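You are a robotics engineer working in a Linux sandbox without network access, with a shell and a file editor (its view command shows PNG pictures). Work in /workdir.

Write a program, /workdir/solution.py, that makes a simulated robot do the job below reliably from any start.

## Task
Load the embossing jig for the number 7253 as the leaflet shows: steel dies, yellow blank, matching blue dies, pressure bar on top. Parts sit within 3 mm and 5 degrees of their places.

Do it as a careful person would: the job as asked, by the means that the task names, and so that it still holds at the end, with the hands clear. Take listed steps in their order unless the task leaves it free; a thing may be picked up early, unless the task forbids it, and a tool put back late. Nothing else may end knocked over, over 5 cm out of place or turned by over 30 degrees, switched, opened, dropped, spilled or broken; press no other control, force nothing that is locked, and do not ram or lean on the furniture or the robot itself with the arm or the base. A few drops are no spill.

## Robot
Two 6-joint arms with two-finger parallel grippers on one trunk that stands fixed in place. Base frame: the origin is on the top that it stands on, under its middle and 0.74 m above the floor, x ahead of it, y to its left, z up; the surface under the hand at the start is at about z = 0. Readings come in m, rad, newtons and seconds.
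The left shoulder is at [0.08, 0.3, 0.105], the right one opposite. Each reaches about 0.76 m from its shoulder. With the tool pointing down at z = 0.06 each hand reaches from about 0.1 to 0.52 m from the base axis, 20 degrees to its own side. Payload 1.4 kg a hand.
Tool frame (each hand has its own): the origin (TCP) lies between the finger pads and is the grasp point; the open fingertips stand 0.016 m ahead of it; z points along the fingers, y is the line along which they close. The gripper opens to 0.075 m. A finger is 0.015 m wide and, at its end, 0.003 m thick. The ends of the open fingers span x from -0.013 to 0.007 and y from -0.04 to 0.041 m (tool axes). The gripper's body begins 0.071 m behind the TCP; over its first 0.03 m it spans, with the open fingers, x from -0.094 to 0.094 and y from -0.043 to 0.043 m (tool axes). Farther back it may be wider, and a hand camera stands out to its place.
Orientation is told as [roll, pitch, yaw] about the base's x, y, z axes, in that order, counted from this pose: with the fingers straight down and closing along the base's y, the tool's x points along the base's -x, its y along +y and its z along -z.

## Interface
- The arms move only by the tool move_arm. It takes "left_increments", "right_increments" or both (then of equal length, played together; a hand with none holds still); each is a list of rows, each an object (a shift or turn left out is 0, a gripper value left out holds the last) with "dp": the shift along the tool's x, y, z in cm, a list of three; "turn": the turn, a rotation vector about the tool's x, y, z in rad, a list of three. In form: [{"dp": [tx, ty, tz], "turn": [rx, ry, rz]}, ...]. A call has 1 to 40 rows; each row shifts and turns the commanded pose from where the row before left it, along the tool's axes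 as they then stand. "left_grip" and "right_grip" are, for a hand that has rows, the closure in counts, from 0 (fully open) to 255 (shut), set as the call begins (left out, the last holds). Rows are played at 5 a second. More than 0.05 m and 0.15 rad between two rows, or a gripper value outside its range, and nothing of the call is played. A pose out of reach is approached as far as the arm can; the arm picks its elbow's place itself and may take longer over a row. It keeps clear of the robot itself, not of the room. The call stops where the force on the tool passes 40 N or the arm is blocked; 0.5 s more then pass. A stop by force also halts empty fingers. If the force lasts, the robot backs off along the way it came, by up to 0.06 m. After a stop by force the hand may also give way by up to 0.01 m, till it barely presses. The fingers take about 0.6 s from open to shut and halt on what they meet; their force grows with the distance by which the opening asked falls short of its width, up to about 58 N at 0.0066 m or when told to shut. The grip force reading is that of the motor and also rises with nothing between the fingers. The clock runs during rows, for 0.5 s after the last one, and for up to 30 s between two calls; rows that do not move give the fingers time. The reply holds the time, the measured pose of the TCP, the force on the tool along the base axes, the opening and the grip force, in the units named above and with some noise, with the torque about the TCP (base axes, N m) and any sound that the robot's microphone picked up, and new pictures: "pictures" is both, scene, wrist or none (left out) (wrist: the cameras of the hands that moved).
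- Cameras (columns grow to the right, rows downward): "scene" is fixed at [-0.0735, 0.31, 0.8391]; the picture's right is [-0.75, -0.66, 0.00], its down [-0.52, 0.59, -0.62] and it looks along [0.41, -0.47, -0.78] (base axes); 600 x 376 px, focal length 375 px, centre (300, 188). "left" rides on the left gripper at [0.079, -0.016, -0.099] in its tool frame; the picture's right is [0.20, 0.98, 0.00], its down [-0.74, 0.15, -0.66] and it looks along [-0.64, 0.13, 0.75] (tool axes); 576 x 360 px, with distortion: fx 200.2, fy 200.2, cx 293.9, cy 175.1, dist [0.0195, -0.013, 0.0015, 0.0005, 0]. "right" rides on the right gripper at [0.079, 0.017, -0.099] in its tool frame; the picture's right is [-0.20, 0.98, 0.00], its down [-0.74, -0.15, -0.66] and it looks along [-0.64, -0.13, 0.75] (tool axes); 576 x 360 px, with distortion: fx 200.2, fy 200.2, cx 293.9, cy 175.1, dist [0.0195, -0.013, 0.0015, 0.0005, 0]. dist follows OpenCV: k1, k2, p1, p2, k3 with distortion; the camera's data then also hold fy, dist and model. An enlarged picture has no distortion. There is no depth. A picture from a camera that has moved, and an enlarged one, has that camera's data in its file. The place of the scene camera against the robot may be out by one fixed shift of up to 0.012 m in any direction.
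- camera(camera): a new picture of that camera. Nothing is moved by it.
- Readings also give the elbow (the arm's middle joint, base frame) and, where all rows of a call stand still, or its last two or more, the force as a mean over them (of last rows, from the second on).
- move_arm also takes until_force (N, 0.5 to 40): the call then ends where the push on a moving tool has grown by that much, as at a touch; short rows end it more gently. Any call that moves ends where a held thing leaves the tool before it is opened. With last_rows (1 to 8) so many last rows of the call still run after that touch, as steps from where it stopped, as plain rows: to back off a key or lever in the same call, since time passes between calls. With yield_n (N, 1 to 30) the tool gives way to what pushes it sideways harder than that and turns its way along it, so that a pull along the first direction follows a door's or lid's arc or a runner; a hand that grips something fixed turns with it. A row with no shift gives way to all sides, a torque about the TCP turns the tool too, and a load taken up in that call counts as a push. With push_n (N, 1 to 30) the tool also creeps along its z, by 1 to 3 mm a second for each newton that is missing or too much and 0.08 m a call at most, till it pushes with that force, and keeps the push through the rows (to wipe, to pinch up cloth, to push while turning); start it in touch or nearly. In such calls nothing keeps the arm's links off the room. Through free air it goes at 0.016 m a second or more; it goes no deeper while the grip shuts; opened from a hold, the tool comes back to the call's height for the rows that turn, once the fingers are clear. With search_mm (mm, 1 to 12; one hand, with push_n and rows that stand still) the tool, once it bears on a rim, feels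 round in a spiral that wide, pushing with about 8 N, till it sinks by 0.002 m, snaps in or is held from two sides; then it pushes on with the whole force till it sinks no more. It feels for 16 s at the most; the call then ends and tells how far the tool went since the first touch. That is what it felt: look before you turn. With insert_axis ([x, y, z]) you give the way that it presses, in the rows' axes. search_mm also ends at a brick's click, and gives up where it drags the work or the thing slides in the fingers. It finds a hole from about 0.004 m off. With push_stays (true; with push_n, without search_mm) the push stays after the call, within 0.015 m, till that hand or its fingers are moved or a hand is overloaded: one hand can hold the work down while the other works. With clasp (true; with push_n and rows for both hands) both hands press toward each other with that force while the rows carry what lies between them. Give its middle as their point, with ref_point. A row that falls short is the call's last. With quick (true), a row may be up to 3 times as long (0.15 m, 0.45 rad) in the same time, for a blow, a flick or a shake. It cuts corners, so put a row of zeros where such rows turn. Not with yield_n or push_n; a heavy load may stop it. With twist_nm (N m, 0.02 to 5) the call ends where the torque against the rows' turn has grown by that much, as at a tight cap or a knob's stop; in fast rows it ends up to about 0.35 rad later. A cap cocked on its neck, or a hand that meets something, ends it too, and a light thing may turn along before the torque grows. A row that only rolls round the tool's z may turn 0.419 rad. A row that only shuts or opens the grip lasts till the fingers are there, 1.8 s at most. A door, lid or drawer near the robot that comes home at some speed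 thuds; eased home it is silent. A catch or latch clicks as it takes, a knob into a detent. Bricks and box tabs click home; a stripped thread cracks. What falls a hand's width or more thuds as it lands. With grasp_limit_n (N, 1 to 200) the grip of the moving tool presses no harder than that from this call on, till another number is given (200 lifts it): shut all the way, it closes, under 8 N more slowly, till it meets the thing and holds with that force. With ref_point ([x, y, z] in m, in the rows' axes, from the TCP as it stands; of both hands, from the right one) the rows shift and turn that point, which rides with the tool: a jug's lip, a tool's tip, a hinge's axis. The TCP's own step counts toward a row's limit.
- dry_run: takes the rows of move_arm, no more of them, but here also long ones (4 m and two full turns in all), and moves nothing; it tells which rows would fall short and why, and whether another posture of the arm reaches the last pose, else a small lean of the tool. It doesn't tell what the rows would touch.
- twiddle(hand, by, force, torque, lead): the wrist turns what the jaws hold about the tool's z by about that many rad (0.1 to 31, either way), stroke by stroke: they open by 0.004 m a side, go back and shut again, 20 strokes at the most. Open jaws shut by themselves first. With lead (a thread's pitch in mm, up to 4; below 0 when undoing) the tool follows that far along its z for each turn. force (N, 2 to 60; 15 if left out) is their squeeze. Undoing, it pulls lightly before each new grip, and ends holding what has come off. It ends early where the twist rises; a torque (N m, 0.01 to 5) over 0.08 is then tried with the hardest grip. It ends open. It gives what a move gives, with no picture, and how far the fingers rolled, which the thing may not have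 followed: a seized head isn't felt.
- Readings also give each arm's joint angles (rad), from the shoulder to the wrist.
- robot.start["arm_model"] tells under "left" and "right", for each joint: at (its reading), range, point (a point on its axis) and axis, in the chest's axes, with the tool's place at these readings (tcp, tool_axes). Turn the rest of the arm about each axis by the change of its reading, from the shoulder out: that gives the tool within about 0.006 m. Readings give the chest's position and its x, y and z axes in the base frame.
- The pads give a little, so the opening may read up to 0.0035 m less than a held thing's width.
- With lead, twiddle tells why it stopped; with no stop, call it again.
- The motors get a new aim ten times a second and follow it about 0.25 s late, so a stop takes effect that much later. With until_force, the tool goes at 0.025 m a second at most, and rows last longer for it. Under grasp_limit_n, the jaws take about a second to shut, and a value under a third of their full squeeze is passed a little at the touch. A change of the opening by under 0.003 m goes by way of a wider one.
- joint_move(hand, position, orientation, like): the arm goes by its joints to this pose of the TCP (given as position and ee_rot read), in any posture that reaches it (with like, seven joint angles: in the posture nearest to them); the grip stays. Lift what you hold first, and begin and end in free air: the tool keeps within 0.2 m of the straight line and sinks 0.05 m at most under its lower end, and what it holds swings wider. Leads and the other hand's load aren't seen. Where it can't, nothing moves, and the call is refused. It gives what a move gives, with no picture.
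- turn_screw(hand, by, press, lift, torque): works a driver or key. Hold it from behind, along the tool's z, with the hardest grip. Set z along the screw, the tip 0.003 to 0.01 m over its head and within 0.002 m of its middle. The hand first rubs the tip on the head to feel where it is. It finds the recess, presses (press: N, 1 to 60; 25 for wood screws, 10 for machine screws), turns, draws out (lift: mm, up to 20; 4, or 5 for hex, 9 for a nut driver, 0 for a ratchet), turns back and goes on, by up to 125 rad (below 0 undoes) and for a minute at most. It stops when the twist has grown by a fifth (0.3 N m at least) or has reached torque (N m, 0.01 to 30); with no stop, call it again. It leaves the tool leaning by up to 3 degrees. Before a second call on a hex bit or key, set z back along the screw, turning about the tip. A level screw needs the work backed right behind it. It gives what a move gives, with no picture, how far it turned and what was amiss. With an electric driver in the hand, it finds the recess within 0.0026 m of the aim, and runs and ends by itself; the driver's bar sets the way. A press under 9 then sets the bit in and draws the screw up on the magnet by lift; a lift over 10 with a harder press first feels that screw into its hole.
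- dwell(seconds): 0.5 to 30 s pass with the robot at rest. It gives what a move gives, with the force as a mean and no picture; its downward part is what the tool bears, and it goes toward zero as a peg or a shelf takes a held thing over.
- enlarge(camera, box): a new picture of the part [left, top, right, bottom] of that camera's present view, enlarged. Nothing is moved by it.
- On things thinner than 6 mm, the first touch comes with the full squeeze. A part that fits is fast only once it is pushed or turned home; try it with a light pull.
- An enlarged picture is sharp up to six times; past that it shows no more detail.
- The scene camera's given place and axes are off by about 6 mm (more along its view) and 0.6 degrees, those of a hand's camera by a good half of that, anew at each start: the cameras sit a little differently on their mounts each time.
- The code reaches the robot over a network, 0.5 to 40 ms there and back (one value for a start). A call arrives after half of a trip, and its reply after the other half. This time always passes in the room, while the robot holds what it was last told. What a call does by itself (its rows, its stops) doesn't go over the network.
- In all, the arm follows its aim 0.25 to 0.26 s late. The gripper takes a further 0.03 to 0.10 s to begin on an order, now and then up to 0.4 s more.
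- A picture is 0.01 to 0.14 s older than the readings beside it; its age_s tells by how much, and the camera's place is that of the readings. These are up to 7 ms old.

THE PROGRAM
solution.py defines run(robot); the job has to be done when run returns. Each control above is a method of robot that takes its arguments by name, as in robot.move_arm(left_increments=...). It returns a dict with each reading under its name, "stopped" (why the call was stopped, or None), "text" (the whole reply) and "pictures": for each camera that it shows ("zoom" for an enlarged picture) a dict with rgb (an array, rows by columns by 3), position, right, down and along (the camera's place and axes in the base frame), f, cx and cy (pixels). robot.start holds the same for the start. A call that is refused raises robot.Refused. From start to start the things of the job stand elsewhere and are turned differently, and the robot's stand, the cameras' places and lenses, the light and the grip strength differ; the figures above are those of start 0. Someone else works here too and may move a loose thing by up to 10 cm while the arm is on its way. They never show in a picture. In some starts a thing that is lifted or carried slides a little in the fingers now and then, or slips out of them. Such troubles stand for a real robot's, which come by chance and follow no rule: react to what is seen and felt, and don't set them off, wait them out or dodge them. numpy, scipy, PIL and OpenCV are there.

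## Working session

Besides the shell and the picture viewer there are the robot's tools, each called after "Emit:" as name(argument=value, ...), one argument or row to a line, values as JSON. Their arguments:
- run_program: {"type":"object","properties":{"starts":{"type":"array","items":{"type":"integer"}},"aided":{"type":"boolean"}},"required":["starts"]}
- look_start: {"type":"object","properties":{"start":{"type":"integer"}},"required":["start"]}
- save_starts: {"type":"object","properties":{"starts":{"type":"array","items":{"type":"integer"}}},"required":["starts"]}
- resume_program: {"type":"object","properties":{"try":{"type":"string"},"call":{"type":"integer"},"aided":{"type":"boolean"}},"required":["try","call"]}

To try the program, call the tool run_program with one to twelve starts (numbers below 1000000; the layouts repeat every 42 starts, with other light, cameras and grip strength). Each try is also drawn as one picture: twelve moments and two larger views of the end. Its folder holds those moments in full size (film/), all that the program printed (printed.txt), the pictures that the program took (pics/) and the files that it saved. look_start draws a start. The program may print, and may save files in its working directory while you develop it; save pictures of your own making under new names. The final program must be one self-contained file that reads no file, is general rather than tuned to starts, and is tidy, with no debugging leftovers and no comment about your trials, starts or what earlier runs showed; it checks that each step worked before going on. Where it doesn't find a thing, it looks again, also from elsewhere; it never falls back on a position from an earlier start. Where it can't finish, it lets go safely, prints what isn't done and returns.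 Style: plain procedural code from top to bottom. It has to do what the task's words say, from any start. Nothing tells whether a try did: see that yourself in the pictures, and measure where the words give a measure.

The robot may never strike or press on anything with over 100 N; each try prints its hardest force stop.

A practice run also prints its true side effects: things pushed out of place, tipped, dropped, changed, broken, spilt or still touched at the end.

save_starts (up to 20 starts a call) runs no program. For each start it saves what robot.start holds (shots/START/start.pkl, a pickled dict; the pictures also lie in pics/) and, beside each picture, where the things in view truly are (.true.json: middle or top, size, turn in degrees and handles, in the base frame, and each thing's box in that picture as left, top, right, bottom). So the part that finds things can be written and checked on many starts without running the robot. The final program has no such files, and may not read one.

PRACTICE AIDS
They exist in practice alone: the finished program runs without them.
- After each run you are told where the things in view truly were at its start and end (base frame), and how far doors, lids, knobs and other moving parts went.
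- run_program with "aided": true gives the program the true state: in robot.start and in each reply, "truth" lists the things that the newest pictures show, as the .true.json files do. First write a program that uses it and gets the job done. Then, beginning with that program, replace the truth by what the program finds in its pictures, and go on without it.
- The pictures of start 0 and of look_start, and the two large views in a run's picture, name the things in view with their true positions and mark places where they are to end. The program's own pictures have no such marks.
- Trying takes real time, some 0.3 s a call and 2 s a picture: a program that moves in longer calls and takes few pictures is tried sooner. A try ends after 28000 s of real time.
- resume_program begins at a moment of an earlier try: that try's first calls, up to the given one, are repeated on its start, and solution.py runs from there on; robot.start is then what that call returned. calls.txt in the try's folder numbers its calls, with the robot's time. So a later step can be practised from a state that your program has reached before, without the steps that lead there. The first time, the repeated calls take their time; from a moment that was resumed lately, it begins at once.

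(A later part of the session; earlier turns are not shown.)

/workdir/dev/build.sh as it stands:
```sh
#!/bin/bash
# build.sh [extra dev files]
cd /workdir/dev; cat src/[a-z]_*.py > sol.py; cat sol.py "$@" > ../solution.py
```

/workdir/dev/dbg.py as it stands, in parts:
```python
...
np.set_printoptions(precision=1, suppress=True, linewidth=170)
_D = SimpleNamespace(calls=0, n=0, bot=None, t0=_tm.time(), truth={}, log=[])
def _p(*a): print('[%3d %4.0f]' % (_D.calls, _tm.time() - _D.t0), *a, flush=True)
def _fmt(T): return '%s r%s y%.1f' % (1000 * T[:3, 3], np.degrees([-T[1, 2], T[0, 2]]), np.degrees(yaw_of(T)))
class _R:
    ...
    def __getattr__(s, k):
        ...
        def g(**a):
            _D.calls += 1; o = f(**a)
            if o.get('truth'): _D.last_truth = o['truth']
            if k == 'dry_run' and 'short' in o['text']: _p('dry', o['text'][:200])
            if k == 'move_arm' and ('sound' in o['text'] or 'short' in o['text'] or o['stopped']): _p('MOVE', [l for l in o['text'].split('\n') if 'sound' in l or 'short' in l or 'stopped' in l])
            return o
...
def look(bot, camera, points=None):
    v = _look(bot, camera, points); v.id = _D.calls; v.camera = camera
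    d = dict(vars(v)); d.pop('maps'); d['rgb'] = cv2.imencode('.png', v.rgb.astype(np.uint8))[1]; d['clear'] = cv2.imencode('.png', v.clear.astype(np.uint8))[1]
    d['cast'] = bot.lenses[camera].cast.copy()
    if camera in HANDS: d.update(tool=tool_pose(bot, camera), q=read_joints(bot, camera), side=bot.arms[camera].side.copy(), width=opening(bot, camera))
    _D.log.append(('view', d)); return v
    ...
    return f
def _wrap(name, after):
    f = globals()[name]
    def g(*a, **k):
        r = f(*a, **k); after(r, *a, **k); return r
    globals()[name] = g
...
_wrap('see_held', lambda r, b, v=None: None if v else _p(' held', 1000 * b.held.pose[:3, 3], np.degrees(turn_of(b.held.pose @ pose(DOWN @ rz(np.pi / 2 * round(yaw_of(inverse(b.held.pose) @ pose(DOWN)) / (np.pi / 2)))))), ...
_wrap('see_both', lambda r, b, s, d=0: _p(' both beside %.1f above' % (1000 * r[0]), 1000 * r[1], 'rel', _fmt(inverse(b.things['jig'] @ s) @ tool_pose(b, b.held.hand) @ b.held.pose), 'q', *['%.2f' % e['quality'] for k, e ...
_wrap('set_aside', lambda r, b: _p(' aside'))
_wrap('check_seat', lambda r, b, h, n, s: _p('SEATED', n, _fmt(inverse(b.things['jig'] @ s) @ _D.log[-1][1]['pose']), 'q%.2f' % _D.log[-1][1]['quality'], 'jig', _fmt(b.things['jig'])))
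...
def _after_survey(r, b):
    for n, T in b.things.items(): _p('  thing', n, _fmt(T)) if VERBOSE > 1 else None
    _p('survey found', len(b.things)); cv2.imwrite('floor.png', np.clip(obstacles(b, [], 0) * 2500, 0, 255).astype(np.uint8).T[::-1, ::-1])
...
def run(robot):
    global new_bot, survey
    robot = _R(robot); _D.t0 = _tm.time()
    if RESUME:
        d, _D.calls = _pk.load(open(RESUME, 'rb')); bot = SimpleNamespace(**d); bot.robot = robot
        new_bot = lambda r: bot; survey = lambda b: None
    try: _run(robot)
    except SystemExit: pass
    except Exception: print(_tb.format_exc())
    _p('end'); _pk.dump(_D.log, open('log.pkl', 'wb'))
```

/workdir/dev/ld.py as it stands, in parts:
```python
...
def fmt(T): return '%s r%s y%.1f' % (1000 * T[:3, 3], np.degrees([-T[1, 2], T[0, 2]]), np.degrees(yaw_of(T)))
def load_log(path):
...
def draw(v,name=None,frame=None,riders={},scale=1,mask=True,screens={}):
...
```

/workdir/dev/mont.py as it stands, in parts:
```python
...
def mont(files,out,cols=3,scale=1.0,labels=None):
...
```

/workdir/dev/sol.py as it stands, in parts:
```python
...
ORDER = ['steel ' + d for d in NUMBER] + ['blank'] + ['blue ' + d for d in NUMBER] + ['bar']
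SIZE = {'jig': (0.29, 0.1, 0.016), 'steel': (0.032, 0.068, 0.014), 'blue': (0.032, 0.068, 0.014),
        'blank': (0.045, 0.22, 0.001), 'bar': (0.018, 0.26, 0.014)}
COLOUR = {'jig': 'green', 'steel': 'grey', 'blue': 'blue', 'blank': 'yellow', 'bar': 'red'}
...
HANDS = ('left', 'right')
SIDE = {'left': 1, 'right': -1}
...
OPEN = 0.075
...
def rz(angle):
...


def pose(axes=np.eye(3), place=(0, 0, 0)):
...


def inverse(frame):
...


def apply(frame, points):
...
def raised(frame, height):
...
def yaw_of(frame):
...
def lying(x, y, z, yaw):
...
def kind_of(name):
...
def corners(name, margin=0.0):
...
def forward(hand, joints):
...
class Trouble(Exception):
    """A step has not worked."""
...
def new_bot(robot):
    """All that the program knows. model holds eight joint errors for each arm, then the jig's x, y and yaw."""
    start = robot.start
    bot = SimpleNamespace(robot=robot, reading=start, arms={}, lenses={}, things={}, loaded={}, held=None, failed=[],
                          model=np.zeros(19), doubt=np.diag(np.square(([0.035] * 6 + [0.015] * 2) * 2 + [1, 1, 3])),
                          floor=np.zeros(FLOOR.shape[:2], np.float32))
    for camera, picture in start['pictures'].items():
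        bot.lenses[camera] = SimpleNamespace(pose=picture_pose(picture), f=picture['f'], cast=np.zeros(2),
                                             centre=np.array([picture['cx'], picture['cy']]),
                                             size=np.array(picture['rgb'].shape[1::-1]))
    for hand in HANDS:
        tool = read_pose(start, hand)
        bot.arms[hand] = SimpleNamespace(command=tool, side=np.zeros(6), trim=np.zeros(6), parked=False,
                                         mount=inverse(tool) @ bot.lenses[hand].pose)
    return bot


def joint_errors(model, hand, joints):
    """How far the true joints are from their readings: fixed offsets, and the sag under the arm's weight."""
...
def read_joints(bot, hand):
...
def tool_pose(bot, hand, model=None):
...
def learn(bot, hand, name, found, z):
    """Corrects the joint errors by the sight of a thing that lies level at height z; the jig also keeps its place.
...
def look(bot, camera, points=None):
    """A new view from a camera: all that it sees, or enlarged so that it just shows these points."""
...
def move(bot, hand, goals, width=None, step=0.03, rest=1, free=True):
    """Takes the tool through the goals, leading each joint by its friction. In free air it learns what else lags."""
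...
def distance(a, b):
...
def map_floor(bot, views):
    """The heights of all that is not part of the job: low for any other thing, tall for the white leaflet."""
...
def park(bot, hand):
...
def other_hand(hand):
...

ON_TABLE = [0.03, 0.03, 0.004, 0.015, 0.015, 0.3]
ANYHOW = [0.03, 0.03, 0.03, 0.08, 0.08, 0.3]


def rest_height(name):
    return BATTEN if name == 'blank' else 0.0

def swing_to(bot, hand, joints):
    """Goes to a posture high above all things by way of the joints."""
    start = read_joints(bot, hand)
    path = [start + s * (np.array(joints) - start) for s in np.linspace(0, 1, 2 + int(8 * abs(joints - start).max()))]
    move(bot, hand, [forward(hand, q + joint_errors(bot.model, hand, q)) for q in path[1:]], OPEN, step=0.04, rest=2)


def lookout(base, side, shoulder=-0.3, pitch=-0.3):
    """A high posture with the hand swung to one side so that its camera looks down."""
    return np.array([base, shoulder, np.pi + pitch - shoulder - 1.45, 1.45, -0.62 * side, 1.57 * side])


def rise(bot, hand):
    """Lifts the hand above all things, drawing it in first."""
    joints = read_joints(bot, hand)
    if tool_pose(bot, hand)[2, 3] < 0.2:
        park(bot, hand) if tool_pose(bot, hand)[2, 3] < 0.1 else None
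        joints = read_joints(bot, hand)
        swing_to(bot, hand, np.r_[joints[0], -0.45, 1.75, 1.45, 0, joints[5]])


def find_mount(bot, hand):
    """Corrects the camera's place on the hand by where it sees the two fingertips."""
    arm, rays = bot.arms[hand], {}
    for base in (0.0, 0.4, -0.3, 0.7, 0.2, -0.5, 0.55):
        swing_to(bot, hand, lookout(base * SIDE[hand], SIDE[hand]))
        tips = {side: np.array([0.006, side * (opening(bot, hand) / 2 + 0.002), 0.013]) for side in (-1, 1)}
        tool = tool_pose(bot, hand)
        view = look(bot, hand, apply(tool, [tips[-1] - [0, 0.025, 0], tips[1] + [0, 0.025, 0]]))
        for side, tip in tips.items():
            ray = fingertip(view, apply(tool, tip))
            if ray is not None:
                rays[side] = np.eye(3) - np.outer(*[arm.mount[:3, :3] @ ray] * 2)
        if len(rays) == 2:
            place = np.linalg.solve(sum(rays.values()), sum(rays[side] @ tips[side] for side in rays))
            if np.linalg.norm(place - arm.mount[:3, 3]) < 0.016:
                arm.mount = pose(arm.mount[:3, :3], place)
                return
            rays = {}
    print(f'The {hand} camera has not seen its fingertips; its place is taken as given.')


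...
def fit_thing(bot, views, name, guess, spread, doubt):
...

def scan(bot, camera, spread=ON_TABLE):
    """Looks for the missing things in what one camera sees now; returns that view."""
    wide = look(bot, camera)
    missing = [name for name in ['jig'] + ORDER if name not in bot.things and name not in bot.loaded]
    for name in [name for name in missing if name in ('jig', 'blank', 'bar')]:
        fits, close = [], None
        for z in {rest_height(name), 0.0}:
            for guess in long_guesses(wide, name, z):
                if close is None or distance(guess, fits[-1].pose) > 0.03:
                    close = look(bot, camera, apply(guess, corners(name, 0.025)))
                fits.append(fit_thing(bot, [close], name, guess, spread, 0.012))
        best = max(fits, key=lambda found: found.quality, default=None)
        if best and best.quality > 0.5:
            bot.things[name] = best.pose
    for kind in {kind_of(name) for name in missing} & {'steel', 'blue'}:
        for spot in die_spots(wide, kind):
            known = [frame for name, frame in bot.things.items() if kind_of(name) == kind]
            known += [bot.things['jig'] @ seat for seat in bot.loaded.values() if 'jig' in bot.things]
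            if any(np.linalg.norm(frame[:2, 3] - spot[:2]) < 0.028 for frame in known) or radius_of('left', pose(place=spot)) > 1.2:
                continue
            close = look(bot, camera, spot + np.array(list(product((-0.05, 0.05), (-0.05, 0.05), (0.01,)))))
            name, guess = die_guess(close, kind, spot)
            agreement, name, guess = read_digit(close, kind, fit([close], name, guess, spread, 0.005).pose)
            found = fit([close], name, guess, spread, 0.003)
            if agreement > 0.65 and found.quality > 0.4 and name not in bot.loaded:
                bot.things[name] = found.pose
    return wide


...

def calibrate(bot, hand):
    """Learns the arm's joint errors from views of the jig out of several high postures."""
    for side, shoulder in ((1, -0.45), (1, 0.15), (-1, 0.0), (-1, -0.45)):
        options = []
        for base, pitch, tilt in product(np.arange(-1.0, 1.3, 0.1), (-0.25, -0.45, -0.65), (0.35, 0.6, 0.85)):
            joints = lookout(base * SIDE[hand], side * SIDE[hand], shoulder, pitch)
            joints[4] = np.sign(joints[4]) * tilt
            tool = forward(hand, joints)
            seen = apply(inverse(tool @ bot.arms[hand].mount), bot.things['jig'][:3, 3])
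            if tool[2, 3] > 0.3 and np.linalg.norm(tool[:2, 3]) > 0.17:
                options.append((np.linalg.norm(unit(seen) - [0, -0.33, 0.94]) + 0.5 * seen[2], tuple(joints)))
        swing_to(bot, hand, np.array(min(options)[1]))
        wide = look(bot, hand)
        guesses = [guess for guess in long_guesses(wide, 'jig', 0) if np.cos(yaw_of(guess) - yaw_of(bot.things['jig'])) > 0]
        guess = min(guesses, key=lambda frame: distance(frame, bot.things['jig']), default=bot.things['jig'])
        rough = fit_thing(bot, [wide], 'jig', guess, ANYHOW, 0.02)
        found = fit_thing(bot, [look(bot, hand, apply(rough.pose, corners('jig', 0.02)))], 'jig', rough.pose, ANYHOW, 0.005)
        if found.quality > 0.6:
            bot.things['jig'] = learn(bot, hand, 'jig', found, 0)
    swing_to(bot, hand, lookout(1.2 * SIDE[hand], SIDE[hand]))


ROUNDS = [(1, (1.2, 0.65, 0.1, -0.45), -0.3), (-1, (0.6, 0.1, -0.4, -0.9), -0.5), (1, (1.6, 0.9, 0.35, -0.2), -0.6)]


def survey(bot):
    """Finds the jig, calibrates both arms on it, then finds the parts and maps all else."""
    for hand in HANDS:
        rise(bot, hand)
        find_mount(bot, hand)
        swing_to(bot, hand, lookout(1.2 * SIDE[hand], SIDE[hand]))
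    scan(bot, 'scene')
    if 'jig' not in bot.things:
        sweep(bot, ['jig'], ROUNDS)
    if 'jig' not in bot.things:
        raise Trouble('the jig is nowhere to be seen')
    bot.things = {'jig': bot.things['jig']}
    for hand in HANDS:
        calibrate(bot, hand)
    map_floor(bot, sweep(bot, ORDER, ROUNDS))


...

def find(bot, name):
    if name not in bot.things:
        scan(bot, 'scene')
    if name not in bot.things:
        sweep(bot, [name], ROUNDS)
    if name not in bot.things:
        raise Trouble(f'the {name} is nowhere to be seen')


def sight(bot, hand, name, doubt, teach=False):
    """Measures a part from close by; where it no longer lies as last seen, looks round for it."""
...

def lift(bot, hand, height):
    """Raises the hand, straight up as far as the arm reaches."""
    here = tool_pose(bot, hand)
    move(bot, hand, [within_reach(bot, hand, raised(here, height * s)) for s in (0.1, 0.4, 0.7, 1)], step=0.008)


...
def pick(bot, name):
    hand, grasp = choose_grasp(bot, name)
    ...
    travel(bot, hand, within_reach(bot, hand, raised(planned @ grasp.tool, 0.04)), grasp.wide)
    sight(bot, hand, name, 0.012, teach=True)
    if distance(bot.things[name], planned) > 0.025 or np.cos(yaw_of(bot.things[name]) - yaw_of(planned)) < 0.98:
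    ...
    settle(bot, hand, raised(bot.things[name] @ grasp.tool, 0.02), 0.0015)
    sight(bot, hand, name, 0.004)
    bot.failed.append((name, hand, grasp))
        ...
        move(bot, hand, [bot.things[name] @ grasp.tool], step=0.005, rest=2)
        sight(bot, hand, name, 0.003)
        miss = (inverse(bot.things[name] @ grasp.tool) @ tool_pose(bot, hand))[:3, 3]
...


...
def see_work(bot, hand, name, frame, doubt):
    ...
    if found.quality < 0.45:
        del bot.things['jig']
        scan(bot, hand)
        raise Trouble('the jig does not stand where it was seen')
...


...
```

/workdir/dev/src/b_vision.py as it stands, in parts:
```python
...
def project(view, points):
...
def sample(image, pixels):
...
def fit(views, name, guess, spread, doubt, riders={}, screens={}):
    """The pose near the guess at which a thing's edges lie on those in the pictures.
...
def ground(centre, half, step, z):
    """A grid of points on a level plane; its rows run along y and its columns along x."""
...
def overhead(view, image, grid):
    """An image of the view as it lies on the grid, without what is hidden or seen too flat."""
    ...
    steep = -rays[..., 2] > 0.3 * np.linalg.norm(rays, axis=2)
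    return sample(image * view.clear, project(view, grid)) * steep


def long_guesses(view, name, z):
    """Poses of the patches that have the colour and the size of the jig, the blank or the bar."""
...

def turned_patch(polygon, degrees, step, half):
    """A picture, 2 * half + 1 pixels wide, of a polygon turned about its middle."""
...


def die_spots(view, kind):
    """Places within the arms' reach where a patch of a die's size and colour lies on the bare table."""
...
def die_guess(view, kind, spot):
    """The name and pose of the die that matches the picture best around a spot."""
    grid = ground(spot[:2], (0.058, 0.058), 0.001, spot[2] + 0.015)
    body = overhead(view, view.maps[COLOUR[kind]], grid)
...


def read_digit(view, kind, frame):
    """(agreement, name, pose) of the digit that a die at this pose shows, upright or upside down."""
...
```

```bash
cd /workdir/dev; python3 - <<'E'
p='src/b_vision.py'; s=open(p).read()
a=s.index('def turned_patch')
s=s[:a]+'''def long_match(view, name, guess):
    """The guess, shifted and turned a little so that the thing's top covers most of its colour."""
    width, length, height = SIZE[name]
    grid, ranked = ground((0, 0), (width / 2 + 0.04, length / 2 + 0.04), 0.002, height), []
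    for turn in np.arange(-0.12, 0.13, 0.03):
        frame = guess @ pose(rz(turn))
        votes = overhead(view, 2 * view.maps[COLOUR[name]] - 1, apply(frame, grid)).astype(np.float32)
        score = cv2.blur(votes, (round(width / 0.002) | 1, round(length / 0.002) | 1), borderType=cv2.BORDER_CONSTANT)
        score = score - 0.3 * np.linalg.norm(grid[..., :2], axis=2) - 0.02 * abs(turn)
        ranked.append((score.max(), frame @ pose(place=grid.reshape(-1, 3)[score.argmax()] * [1, 1, 0])))
    return max(ranked, key=lambda entry: entry[0])[1]


'''+s[a:]
s=s.replace("grid = ground(spot[:2], (0.058, 0.058), 0.001, spot[2] + 0.015)","grid = ground(spot[:2], (0.07, 0.07), 0.001, spot[2] + 0.015)")
s=s.replace('''    return sample(image * view.clear, project(view, grid)) * steep''','''    return sample(image * view.clear, project(view, grid)) * steep''')
open(p,'w').write(s)

p='src/e_job.py'; s=open(p).read()
a=s.index('def scan('); b=s.index('def calibrate')
s=s[:a]+'''def laid_down(view, name, frame):
    """A pose seen from afar, moved along the line of sight to the height at which the thing lies."""
    eye, top, z = view.pose[:3, 3], frame[:3, 3] + [0, 0, SIZE[kind_of(name)][2]], rest_height(name)
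    x, y, _ = top + (top - eye) * (z - frame[2, 3]) / (top[2] - eye[2])
    return lying(x, y, z, yaw_of(frame))


def identify(view, kind, spot):
    """The name of the die that lies near a spot and its fit, or None twice."""
    name, guess = die_guess(view, kind, spot)
    agreement, name, guess = read_digit(view, kind, fit([view], name, guess, ON_TABLE, 0.005).pose)
    found = fit([view], name, guess, ON_TABLE, 0.003)
    return (name, found) if agreement > 0.65 and found.quality > 0.4 else (None, None)


def scan(bot, camera, wanted):
    """Looks for those of the wanted things that are missing in what one camera sees now; returns that view."""
    wide = look(bot, camera)
    missing = [name for name in wanted if name not in bot.things]
    for name in [name for name in missing if name in ('jig', 'blank', 'bar')]:
        fits, close = [], None
        for guess in long_guesses(wide, name, rest_height(name)):
            if close is None or distance(guess, fits[-1].pose) > 0.03:
                close = look(bot, camera, apply(guess, corners(name, 0.025)))
            fits.append(fit_thing(bot, [close], name, guess, ANYHOW, 0.012))
        best = max(fits, key=lambda found: found.quality, default=None)
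        if best and best.quality > 0.6:
            bot.things[name] = laid_down(wide, name, best.pose)
    for kind in sorted({kind_of(name) for name in missing} & {'steel', 'blue'}):
        for spot in die_spots(wide, kind):
            known = [frame[:3, 3] for name, frame in bot.things.items() if kind_of(name) in ('steel', 'blue')]
            if any(np.linalg.norm(place[:2] - spot[:2]) < 0.035 for place in known) or is_dud(bot, spot):
                continue
            close = look(bot, camera, spot + np.array(list(product((-0.055, 0.055), (-0.055, 0.055), (0.01,)))))
            name, found = identify(close, kind, spot)
            if name and name not in bot.loaded:
                bot.things[name] = laid_down(close, name, found.pose)
            else:
                bot.duds.append(spot)
            if all(name in bot.things for name in missing if kind_of(name) == kind):
                break
    return wide


def is_dud(bot, spot):
    """Whether a spot is on the robot or has twice been looked at in vain."""
    on_robot = spot[0] < 0.1 and not 0.06 < abs(spot[1]) < 0.15 and abs(spot[1]) < 0.44
    return on_robot or sum(np.linalg.norm(dud - spot) < 0.025 for dud in bot.duds) > 1


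def sweep(bot, wanted, thorough=False):
    """Looks over the table from above, hand after hand, and with the scene camera; returns the hands' views."""
    views = []
    for side, bases, pitch in ROUNDS:
        bot.duds = []
        for hand in HANDS:
            stand_by(bot, other_hand(hand))
            rise(bot, hand)
            for base in bases:
                swing_to(bot, hand, lookout(base * SIDE[hand], side * SIDE[hand], pitch=pitch))
                views.append(scan(bot, hand, wanted))
                if not thorough and all(name in bot.things for name in wanted):
                    return views
        if not all(name in bot.things for name in wanted):
            scan(bot, 'scene', wanted)
        if all(name in bot.things for name in wanted):
            break
    return views


'''+s[b:]
a=s.index('ROUNDS = [')
s=s[:a]+'''def survey(bot):
    """Finds the jig, calibrates both arms on it, then finds the parts and maps all else."""
    for hand in HANDS:
        rise(bot, hand)
        find_mount(bot, hand)
        stand_by(bot, hand)
    find(bot, 'jig')
    for hand in HANDS:
        calibrate(bot, hand)
    map_floor(bot, sweep(bot, ORDER, thorough=True))


'''
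s=s.replace('''def calibrate(''','''def find(bot, name):
    if name not in bot.things:
        scan(bot, 'scene', [name])
    if name not in bot.things:
        sweep(bot, [name])
    if name not in bot.things:
        raise Trouble(f'the {name} is nowhere to be seen')


def calibrate(''')
s=s.replace("    swing_to(bot, hand, lookout(1.2 * SIDE[hand], SIDE[hand]))\n\n\ndef survey","    stand_by(bot, hand)\n\n\ndef survey")
s=s.replace('''ANYHOW = [0.03, 0.03, 0.03, 0.08, 0.08, 0.3]
''','''ANYHOW = [0.03, 0.03, 0.03, 0.08, 0.08, 0.3]
# Rounds of a search: the side to which the hand is swung, the turns of the arm's base, the hand's pitch.
ROUNDS = [(1, (1.2, 0.65, 0.1, -0.45), -0.3), (-1, (0.6, 0.1, -0.4, -0.9), -0.5), (1, (1.6, 0.9, 0.35, -0.2), -0.6)]
''')
s=s.replace("ON_TABLE = [0.03, 0.03, 0.004, 0.015, 0.015, 0.3]","ON_TABLE = [0.03, 0.03, 0.008, 0.02, 0.02, 0.3]")
a=s.index('def swing_to'); b=s.index('def lookout')
s=s[:a]+'''def swing_to(bot, hand, joints):
    """Goes to a posture high above all things by way of the joints; an empty hand opens."""
    start, width = read_joints(bot, hand), None if bot.held and bot.held.hand == hand else OPEN
    path = [start + s * (joints - start) for s in np.linspace(0, 1, 2 + int(8 * abs(joints - start).max()))]
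    move(bot, hand, [forward(hand, q + joint_errors(bot.model, hand, q)) for q in path[1:]], width, step=0.04, rest=2)


'''+s[b:]
a=s.index('def rise'); b=s.index('def find_mount')
s=s[:a]+'''def rise(bot, hand):
    """Lifts the hand above all things, drawing it in first."""
    if tool_pose(bot, hand)[2, 3] < 0.1:
        park(bot, hand)
    if tool_pose(bot, hand)[2, 3] < 0.2:
        joints = read_joints(bot, hand)
        swing_to(bot, hand, np.r_[joints[0], -0.45, 1.75, 1.45, 0, joints[5]])


def stand_by(bot, hand):
    """Takes a hand out of the other one's way and view."""
    if not bot.arms[hand].parked:
        rise(bot, hand)
        swing_to(bot, hand, np.array([1.1 * SIDE[hand], -0.45, 1.75, 1.45, 0, 0]))
        bot.arms[hand].parked = True


'''+s[b:]
s=s.replace('''        rough = fit_thing(bot, [wide], 'jig', guess, ANYHOW, 0.02)
        found = fit_thing(bot, [look(bot, hand, apply(rough.pose, corners('jig', 0.02)))], 'jig', rough.pose, ANYHOW, 0.005)
''','''        close = look(bot, hand, apply(guess, corners('jig', 0.025)))
        found = fit_thing(bot, [close], 'jig', long_match(close, 'jig', guess), ANYHOW, 0.015)
''')
open(p,'w').write(s)

p='src/f_run.py'; s=open(p).read()
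a=s.index('def find('); b=s.index('def lift(')
s=s[:a]+'''def sight(bot, hand, name, first=False):
    """Measures a part from close by; where it no longer lies as last seen, looks round for it."""
    guess, kind = bot.things[name], kind_of(name)
    view = look(bot, hand, apply(guess, corners(name, 0.025 if first else 0.01)))
    if not first:
        seen, found = name, fit_thing(bot, [view], name, guess, ON_TABLE, 0.004)
    elif kind in ('steel', 'blue'):
        seen, found = identify(view, kind, guess[:3, 3])
    else:
        guesses = [long_match(view, name, raised(guess, z - guess[2, 3])) for z in {rest_height(name), 0}]
        fits = [fit_thing(bot, [view], name, frame, ON_TABLE, 0.008) for frame in guesses]
        seen, found = name, max(fits, key=lambda found: found.quality)
    if seen != name or found.quality < 0.45:
        del bot.things[name]
        scan(bot, hand, [name])
        raise Trouble(f'the {name} does not lie where it was seen')
    frame, z = found.pose, rest_height(name) if found.pose[2, 3] > rest_height(name) / 2 else 0
    if first and abs(frame[2, 3] - z) < 0.008:
        frame = learn(bot, hand, name, found, z)
    bot.things[name] = lying(*frame[:3, 3], yaw_of(frame))


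'''+s[b:]
s=s.replace("sight(bot, hand, name, 0.012, teach=True)","sight(bot, hand, name, first=True)").replace("sight(bot, hand, name, 0.004)","sight(bot, hand, name)").replace("sight(bot, hand, name, 0.003)","sight(bot, hand, name)")
s=s.replace("""        del bot.things['jig']
        scan(bot, hand)""","""        del bot.things['jig']""")
open(p,'w').write(s)
p='src/c_motion.py'; s=open(p).read()
s=s.replace("held=None, failed=[],\n                          model","held=None, failed=[],\n                          duds=[], model")
open(p,'w').write(s)
p='dbg.py'; s=open(p).read()
s=s.replace("            _D.calls += 1; o = f(**a)","            if _D.calls - _D.c0 > BUDGET: _p('BUDGET'); raise SystemExit\n            _D.calls += 1; o = f(**a)")
s=s.replace("_D = SimpleNamespace(calls=0,","BUDGET = 1500\n_D = SimpleNamespace(calls=0, c0=0,")
s=s.replace("bot.robot = robot\n","bot.robot = robot; _D.c0 = _D.calls\n")
s=s.replace("cv2.imencode('.png', v.rgb.astype(np.uint8))[1]","cv2.imencode('.jpg', v.rgb.astype(np.uint8), [cv2.IMWRITE_JPEG_QUALITY, 98, cv2.IMWRITE_JPEG_SAMPLING_FACTOR, cv2.IMWRITE_JPEG_SAMPLING_FACTOR_444])[1]")
open(p,'w').write(s)
E
echo "VERBOSE=2; STOP='steel 2'; BUDGET=220" > opt.py; ./build.sh dbg.py opt.py; python3 -c "import sol"; python3 -m pyflakes sol.py 2>&1 | head
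cat > u6.py <<'E'
from ld import *
V,F=load_log('log010.pkl')
f=[f for f in F if f['views']==[293]][0]
n,r=identify(view(V[293]),'steel',f['guess'][:3,3]*[1,1,0]); print(n,r.quality,fmt(r.pose))
for f in F:
    if f['name']=='jig' and f['views'][0] in (154,157,161,164,169,172,176,179):
        v=view(V[f['views'][0]]); g=lying(f['pose'][0,3]+.02,f['pose'][1,3]-.015,0,yaw_of(f['pose'])+.05)
        r=fit([v],'jig',long_match(v,'jig',g),ANYHOW,0.015); print('%.2f %.2f'%(r.quality,f['quality']),1000*(r.pose-f['pose'])[:3,3])
E
python3 u6.py
```

```text
python3.13: No module named pyflakes
steel 7 0.5951219512195122 [265.7 277.   -0.5] r[-0.1  1.2] y-29.4
0.86 0.85 [ 0.  0. -0.]
0.87 0.86 [0.  0.3 0.1]
0.80 0.80 [-0.  -0.1 -0. ]
0.80 0.80 [-0.1  0.3  0.4]
0.90 0.90 [-0.   0.   0.1]
0.82 0.82 [ 0. -0. -0.]
0.83 0.83 [-0. -0. -0.]
0.88 0.88 [-0. -0.  0.]
```

```bash
cd /workdir/dev; python3 - <<'E'
p='dbg.py'; s=open(p).read()
s=s.replace("def _wrap(name, after):",'''_KIND = {'steel': 'steel die', 'blue': 'nylon die', 'blank': 'plate blank', 'bar': 'pressure bar', 'jig': 'embossing jig'}
def _true(name, T):
    t = getattr(_D, 'last_truth', None)
    if isinstance(t, dict): t = t.get('things')
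    c = [x for x in t or [] if x['name'] == _KIND[kind_of(name)]]
    if not c: return ''
    x = min(c, key=lambda x: np.linalg.norm(np.array(x['centre']) - T[:3, 3]))
    return 'TRUE[%d %d z%d y%d t%d]' % (1000 * x['centre'][0], 1000 * x['centre'][1], 1000 * x['foot_top_z'][0], x['yaw'], x['tilt'])
def _wrap(name, after):''')
s=s.replace("_wrap('set_aside'","_wrap('sight', lambda r, b, h, n, first=False: _p(' sight', _fmt(b.things[n]), _true(n, b.things[n]), 'tool', 1000 * (inverse(b.things[n]) @ tool_pose(b, h))[:3, 3], 'q%.2f' % _D.log[-1][1]['quality']))\n_wrap('set_aside'")
s=s.replace("'in', 1000 * b.held.pose[:3, 3]))","'in', 1000 * b.held.pose[:3, 3], _true(b.held.name, tool_pose(b, b.held.hand) @ b.held.pose)))")
open(p,'w').write(s)
E
echo "VERBOSE=1; STOP='steel 2'; BUDGET=220" > opt.py; sed -i "s/_p('  thing', n, _fmt(T)) if VERBOSE > 1 else None/_p('  thing', n, _fmt(T)) if VERBOSE > 0 else None/" dbg.py; ./build.sh dbg.py opt.py; python3 -c "
from ld import *
for q in ([1.1,-0.45,1.75,1.45,0,0],[1.1, -0.15, 1.65, 1.35, 0, 0]): print(fmt(forward('left',q)))"
```

```text
[139.9 457.1 227.2] r[-19.5   9.9] y-117.0
[172.3 520.7 200.4] r[-14.7   7.5] y-117.0
```

Emit:
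run_program(
  starts=[1,2],
  aided=true,
)

```text
start 1: the program ran to its end; ended at 165 s after 120 calls; force stops 0; side effects: none; picture: runs/011_start1/film.png
truly, at the start (base frame, m): embossing jig middle [0.324, -0.024, 0.036], turned -109.0 degrees; plate blank middle [0.491, 0.138, 0.019], turned -95.0 degrees; pressure bar middle [0.517, -0.129, 0.007], turned 104.0 degrees; steel die middle [0.263, 0.272, 0.008], turned -29.0 degrees; steel die middle [0.424, 0.293, 0.008], turned -112.0 degrees; steel die middle [0.292, 0.183, 0.008], turned 178.0 degrees; steel die middle [0.138, 0.006, 0.008], turned 43.0 degrees; nylon die middle [0.391, -0.295, 0.007], turned -157.0 degrees; nylon die middle [0.486, -0.36, 0.007], turned 80.0 degrees; nylon die middle [0.436, -0.434, 0.007], turned 43.0 degrees; nylon die middle [0.232, -0.304, 0.007], turned -97.0 degrees; wooden batten middle [0.491, 0.138, 0.009], turned -95.0 degrees; reflective tape roll middle [0.61, 0.43, 0.013], turned -180.0 degrees; reflective tape roll middle [0.62, -0.46, 0.013], turned 180.0 degrees; reflective tape roll middle [0.71, 0.38, 0.013], turned 180.0 degrees; reflective tape roll middle [0.62, 0.55, 0.013], turned -180.0 degrees
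truly, at the end (base frame, m): embossing jig middle [0.324, -0.024, 0.036], turned -109.0 degrees; plate blank middle [0.491, 0.138, 0.019], turned -95.0 degrees; pressure bar middle [0.517, -0.129, 0.007], turned 104.0 degrees; steel die middle [0.348, 0.047, 0.029], turned -109.0 degrees; steel die middle [0.424, 0.293, 0.008], turned -112.0 degrees; steel die middle [0.292, 0.183, 0.008], turned 178.0 degrees; nylon die middle [0.391, -0.295, 0.007], turned -157.0 degrees; nylon die middle [0.486, -0.36, 0.007], turned 80.0 degrees; nylon die middle [0.436, -0.434, 0.007], turned 43.0 degrees; nylon die middle [0.232, -0.304, 0.007], turned -97.0 degrees; wooden batten middle [0.491, 0.138, 0.009], turned -95.0 degrees; embossing leaflet middle [0.679, -0.03, 0.133], turned -90.0 degrees
 0.5] y-110.3
[ 40   77] calib right [-0.8  0.5  1.6 -3.2  0.6  2.1 -0.5  0. ] [339.5 -25.    1.7] r[-0.4  0.1] y-109.4
[ 75  130]   thing jig [339.5 -25.    1.7] r[-0.4  0.1] y-109.4
[ 75  130]   thing blank [479.9 157.1  18. ] r[-0.  0.] y175.3
[ 75  130]   thing steel 5 [288.1 197.7   0. ] r[-0.  0.] y178.1
[ 75  130]   thing steel 7 [259.7 282.9   0. ] r[-0.  0.] y-28.9
[ 75  130]   thing steel 2 [416.  305.5   0. ] r[0. 0.] y-111.9
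[ 75  130]   thing steel 3 [143.3  21.9   0. ] r[-0.  0.] y43.3
[ 75  130]   thing bar [ 535.6 -144.3    0. ] r[-0.  0.] y13.6
[ 75  130]   thing blue 2 [ 500.3 -360.4    0. ] r[-0.  0.] y80.4
[ 75  130]   thing blue 7 [ 404.3 -294.2    0. ] r[0. 0.] y-156.7
[ 75  130]   thing blue 5 [ 436.1 -446.7    0. ] r[-0.  0.] y42.7
[ 75  130]   thing blue 3 [ 236.7 -317.9    0. ] r[0. 0.] y-96.9
[ 75  130] survey found 11
[ 75  130] === LOAD steel 7 call 75
[ 77  135] GRASP steel 7 left cost 0.4 span 32 z-axis [  0.   17.4 -98.5] at [259.7 282.9   0. ] r[-0.  0.] y-28.9
[ 79  139]  sight [266.9 273.5  -1.6] r[-0.  0.] y-29.5 TRUE[263 272 z0 y-29 t0] tool [-10.3   3.6  63.3] q0.79
[ 81  141]  sight [267.  272.8  -1.3] r[-0.  0.] y-29.5 TRUE[263 272 z0 y-29 t0] tool [-0.2 -3.5 38.3] q0.74
[ 83  143]  sight [266.7 272.6  -1.2] r[-0.  0.] y-29.6 TRUE[263 272 z0 y-29 t0] tool [ 0.9 -3.2 18.9] q0.65
[ 86  147]  held [-0.1  0.3 19. ] [ -15.9   -1.  -179.2] w31.6
[ 89  155]  both beside 5.1 above [45.5 44.7] rel [-1.4  4.9 45.1] r[0.8 0.1] y-0.0 q 0.74 0.75 F [-0.1 -0.3 -1.9] in [-0.1  0.5 19.4] TRUE[353 47 z66 y-109 t1]
[ 94  160]  both beside 2.4 above [33.7 34.1] rel [ 1.3 -2.  33.9] r[-0.4  0.2] y-0.0 q 0.77 0.70 F [-0.6 -0.1 -1.6] in [ 0.5  0.3 18.5] TRUE[347 46 z53 y-109 t0]
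[101  167]  both beside 1.0 above [32.3 32.3] rel [ 0.9 -0.2 32.3] r[0.  0.1] y-0.1 q 0.76 0.72 F [-0.6 -0.2 -2.7] in [ 0.3  0.4 18.7] TRUE[349 46 z52 y-109 t0]
[105  170]  both beside 1.1 above [33.4 33.6] rel [ 0.7 -0.8 33.5] r[-0.2  0.1] y-0.1 q 0.75 0.72 F [-0.6 -0.1 -3.2] in [ 0.3  0.4 18.7] TRUE[348 47 z53 y-109 t1]
[111  176]  both beside 0.6 above [33.1 33.1] rel [-0.   0.6 33.1] r[ 0.  -0.1] y0.1 q 0.75 0.72 F [ 0.7  0.1 -3.5] in [ 0.4  0.4 18.7] TRUE[350 47 z53 y-109 t0]
[114  180]  both beside 0.7 above [23.3 23.3] rel [ 0.1 -0.7 23.3] r[-0.  -0.3] y0.0 q 0.82 0.72 F [ 0.2  0.  -1.2] in [ 0.4  0.3 18.6] TRUE[348 47 z43 y-109 t1]
[120  187] SEATED steel 7 [ 0.1 -0.6  1.3] r[-0.   0.2] y-0.0 q0.71 jig [336.9 -21.9   1.5] r[0.1 0.5] y-108.6
[120  187] end

start 2: the program ran to its end; ended at 157 s after 106 calls; force stops 0; side effects: np lower is still touched; picture: runs/011_start2/film.png
truly, at the start (base frame, m): embossing jig middle [0.345, -0.03, 0.036], turned -90.0 degrees; plate blank middle [0.488, 0.168, 0.019], turned -99.0 degrees; pressure bar middle [0.506, -0.163, 0.007], turned 79.0 degrees; steel die middle [0.214, 0.048, 0.008], turned -68.0 degrees; steel die middle [0.294, 0.262, 0.008], turned 113.0 degrees; steel die middle [0.318, 0.177, 0.008], turned 118.0 degrees; steel die middle [0.174, 0.17, 0.008], turned 170.0 degrees; nylon die middle [0.121, -0.067, 0.007], turned -36.0 degrees; nylon die middle [0.257, -0.323, 0.007], turned 179.0 degrees; nylon die middle [0.293, -0.459, 0.007], turned 149.0 degrees; nylon die middle [0.214, -0.018, 0.007], turned 94.0 degrees; wooden batten middle [0.488, 0.168, 0.009], turned -99.0 degrees; reflective tape roll middle [0.61, 0.43, 0.013], turned -180.0 degrees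; reflective tape roll middle [0.62, -0.46, 0.013], turned 180.0 degrees; reflective tape roll middle [0.71, 0.38, 0.013], turned 180.0 degrees; reflective tape roll middle [0.62, 0.55, 0.013], turned -180.0 degrees
truly, at the end (base frame, m): embossing jig middle [0.345, -0.03, 0.036], turned -90.0 degrees; plate blank middle [0.488, 0.168, 0.019], turned -99.0 degrees; pressure bar middle [0.506, -0.163, 0.007], turned 79.0 degrees; steel die middle [0.352, 0.039, 0.07], turned -89.0 degrees; steel die middle [0.294, 0.262, 0.008], turned 113.0 degrees; steel die middle [0.318, 0.177, 0.008], turned 118.0 degrees; steel die middle [0.174, 0.17, 0.008], turned 170.0 degrees; nylon die middle [0.121, -0.067, 0.007], turned -36.0 degrees; nylon die middle [0.257, -0.323, 0.007], turned 179.0 degrees; nylon die middle [0.293, -0.459, 0.007], turned 149.0 degrees; nylon die middle [0.214, -0.018, 0.007], turned 94.0 degrees; wooden batten middle [0.488, 0.168, 0.009], turned -99.0 degrees; embossing leaflet middle [0.668, -0.01, 0.133], turned -94.0 degrees
3   28] mount right [ 78.5  15.5 -99.6]
[ 36   71] calib left [-1.3  0.1  2.5 -2.1  3.7 -3.9 -0.4  0. ] [351.9 -26.2   2.2] r[0.5 0.7] y-90.1
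[ 50   99] calib right [-2.2 -0.4  1.9  0.1  1.   0.6 -0.1 -0. ] [346.3 -36.1   0.6] r[-0.1  0.7] y-91.0
[ 83  152]   thing jig [346.3 -36.1   0.6] r[-0.1  0.7] y-91.0
[ 83  152]   thing steel 5 [307.4 197.9   0. ] r[-0.  0.] y116.9
[ 83  152]   thing steel 3 [168.8 192.3   0. ] r[-0.  0.] y168.2
[ 83  152]   thing steel 2 [287.3 278.9   0. ] r[-0.  0.] y111.7
[ 83  152]   thing blank [478.1 174.6  18. ] r[-0.  0.] y169.4
[ 83  152]   thing blue 3 [208.1   3.9   0. ] r[-0.  0.] y92.2
[ 83  152]   thing steel 7 [210.4  67.1   0. ] r[-0.  0.] y-69.6
[ 83  152]   thing blue 7 [119.  -51.8   0. ] r[-0.  0.] y-37.8
[ 83  152]   thing bar [ 492.8 -174.3    0. ] r[-0.  0.] y167.8
[ 83  152]   thing blue 5 [ 279.2 -464.     0. ] r[-0.  0.] y147.6
[ 83  152]   thing blue 2 [ 247.  -328.5    0. ] r[-0.  0.] y177.6
[ 83  152] survey found 11
[ 83  152] === LOAD steel 7 call 83
[ 85  156] GRASP steel 7 left cost 0.0 span 32 z-axis [   0.    0. -100.] at [210.4  67.1   0. ] r[-0.  0.] y-69.6
[ 87  160]  sight [205.7  47.7  -2. ] r[-0.  0.] y-69.6 TRUE[214 48 z0 y-68 t0] tool [-18.5  11.9  64.7] q0.90
[ 89  163]  sight [204.6  47.5  -0.8] r[-0.  0.] y-69.5 TRUE[214 48 z0 y-68 t0] tool [-0.6 -1.4 37.4] q0.67
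[ 91  164]  sight [204.   47.8  -0.7] r[-0.  0.] y-69.5 TRUE[214 48 z0 y-68 t0] tool [-0.  -1.8 20.2] q0.67
[ 94  168]  held [-2.8  0.3 21. ] [  -1.1    0.6 -179.7] w31.1
steel 7: the jig does not stand where it was seen.
steel 7: the left arm has no clear way.
steel 7: the left arm has no clear way.
steel 7: the left arm has no clear way.
steel 7: the left arm has no clear way.
steel 7: the left arm has no clear way.
steel 7: the left arm has no clear way.
steel 7: the left arm has no clear way.
steel 7: the left arm has no clear way.
steel 7: the left arm has no clear way.
Traceback (most recent call last):
  File "solution.py", line 1478, in run
    try: _run(robot)
         ~~~~^^^^^^^
  File "solution.py", line 1399, in run
    park(bot, hand)
    ~~~~^^^^^^^^^^^
  File "solution.py", line 851, in park
    travel(bot, hand, forward(hand, [1.1 * SIDE[hand], -0.15, 1.65, 1.35, 0, 0]))
    ~~~~~~^^^^^^^^^^^^^^^^^^^^^^^^^^^^^^^^^^^^^^^^^^^^^^^^^^^^^^^^^^^^^^^^^^^^^^^
  File "solution.py", line 845, in travel
    raise Trouble(f'the {hand} arm has no clear way')
<run_path>.Trouble: the left arm has no clear way

[106  184] end
```

```bash
cd /workdir/dev; cat > u7.py <<'E'
from ld import *
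from mont import mont
V,F=load_log('../runs/011_start2/log.pkl')
ims=[]
f=[f for f in F if f['name']=='jig'][-1]; print(f['views'],f['quality'],fmt(f['guess']),fmt(f['pose']))
for i in f['views']: ims.append(draw(view(V[i]),'jig',f['pose'],scale=1.3))
V,F=load_log('../runs/011_start1/log.pkl')
f=[f for f in F if f['name']=='jig'][-1]; print(f['views'],f['quality'],fmt(f['guess']),fmt(f['pose']))
for i in f['views']: ims.append(draw(view(V[i]),'jig',f['pose'],scale=1.3))
mont(ims,'o1.png',2,1)
E
python3 u7.py
```

```text
[96, 97] 0.28239845261121854 [346.3 -36.1   0.6] r[-0.1  0.7] y-91.0 [348.4 -33.    1.4] r[0. 1.] y-91.6
[119, 120] 0.7339593114241002 [336.6 -22.1   1.3] r[0.2 0.5] y-108.7 [336.9 -21.9   1.5] r[0.1 0.5] y-108.6
```

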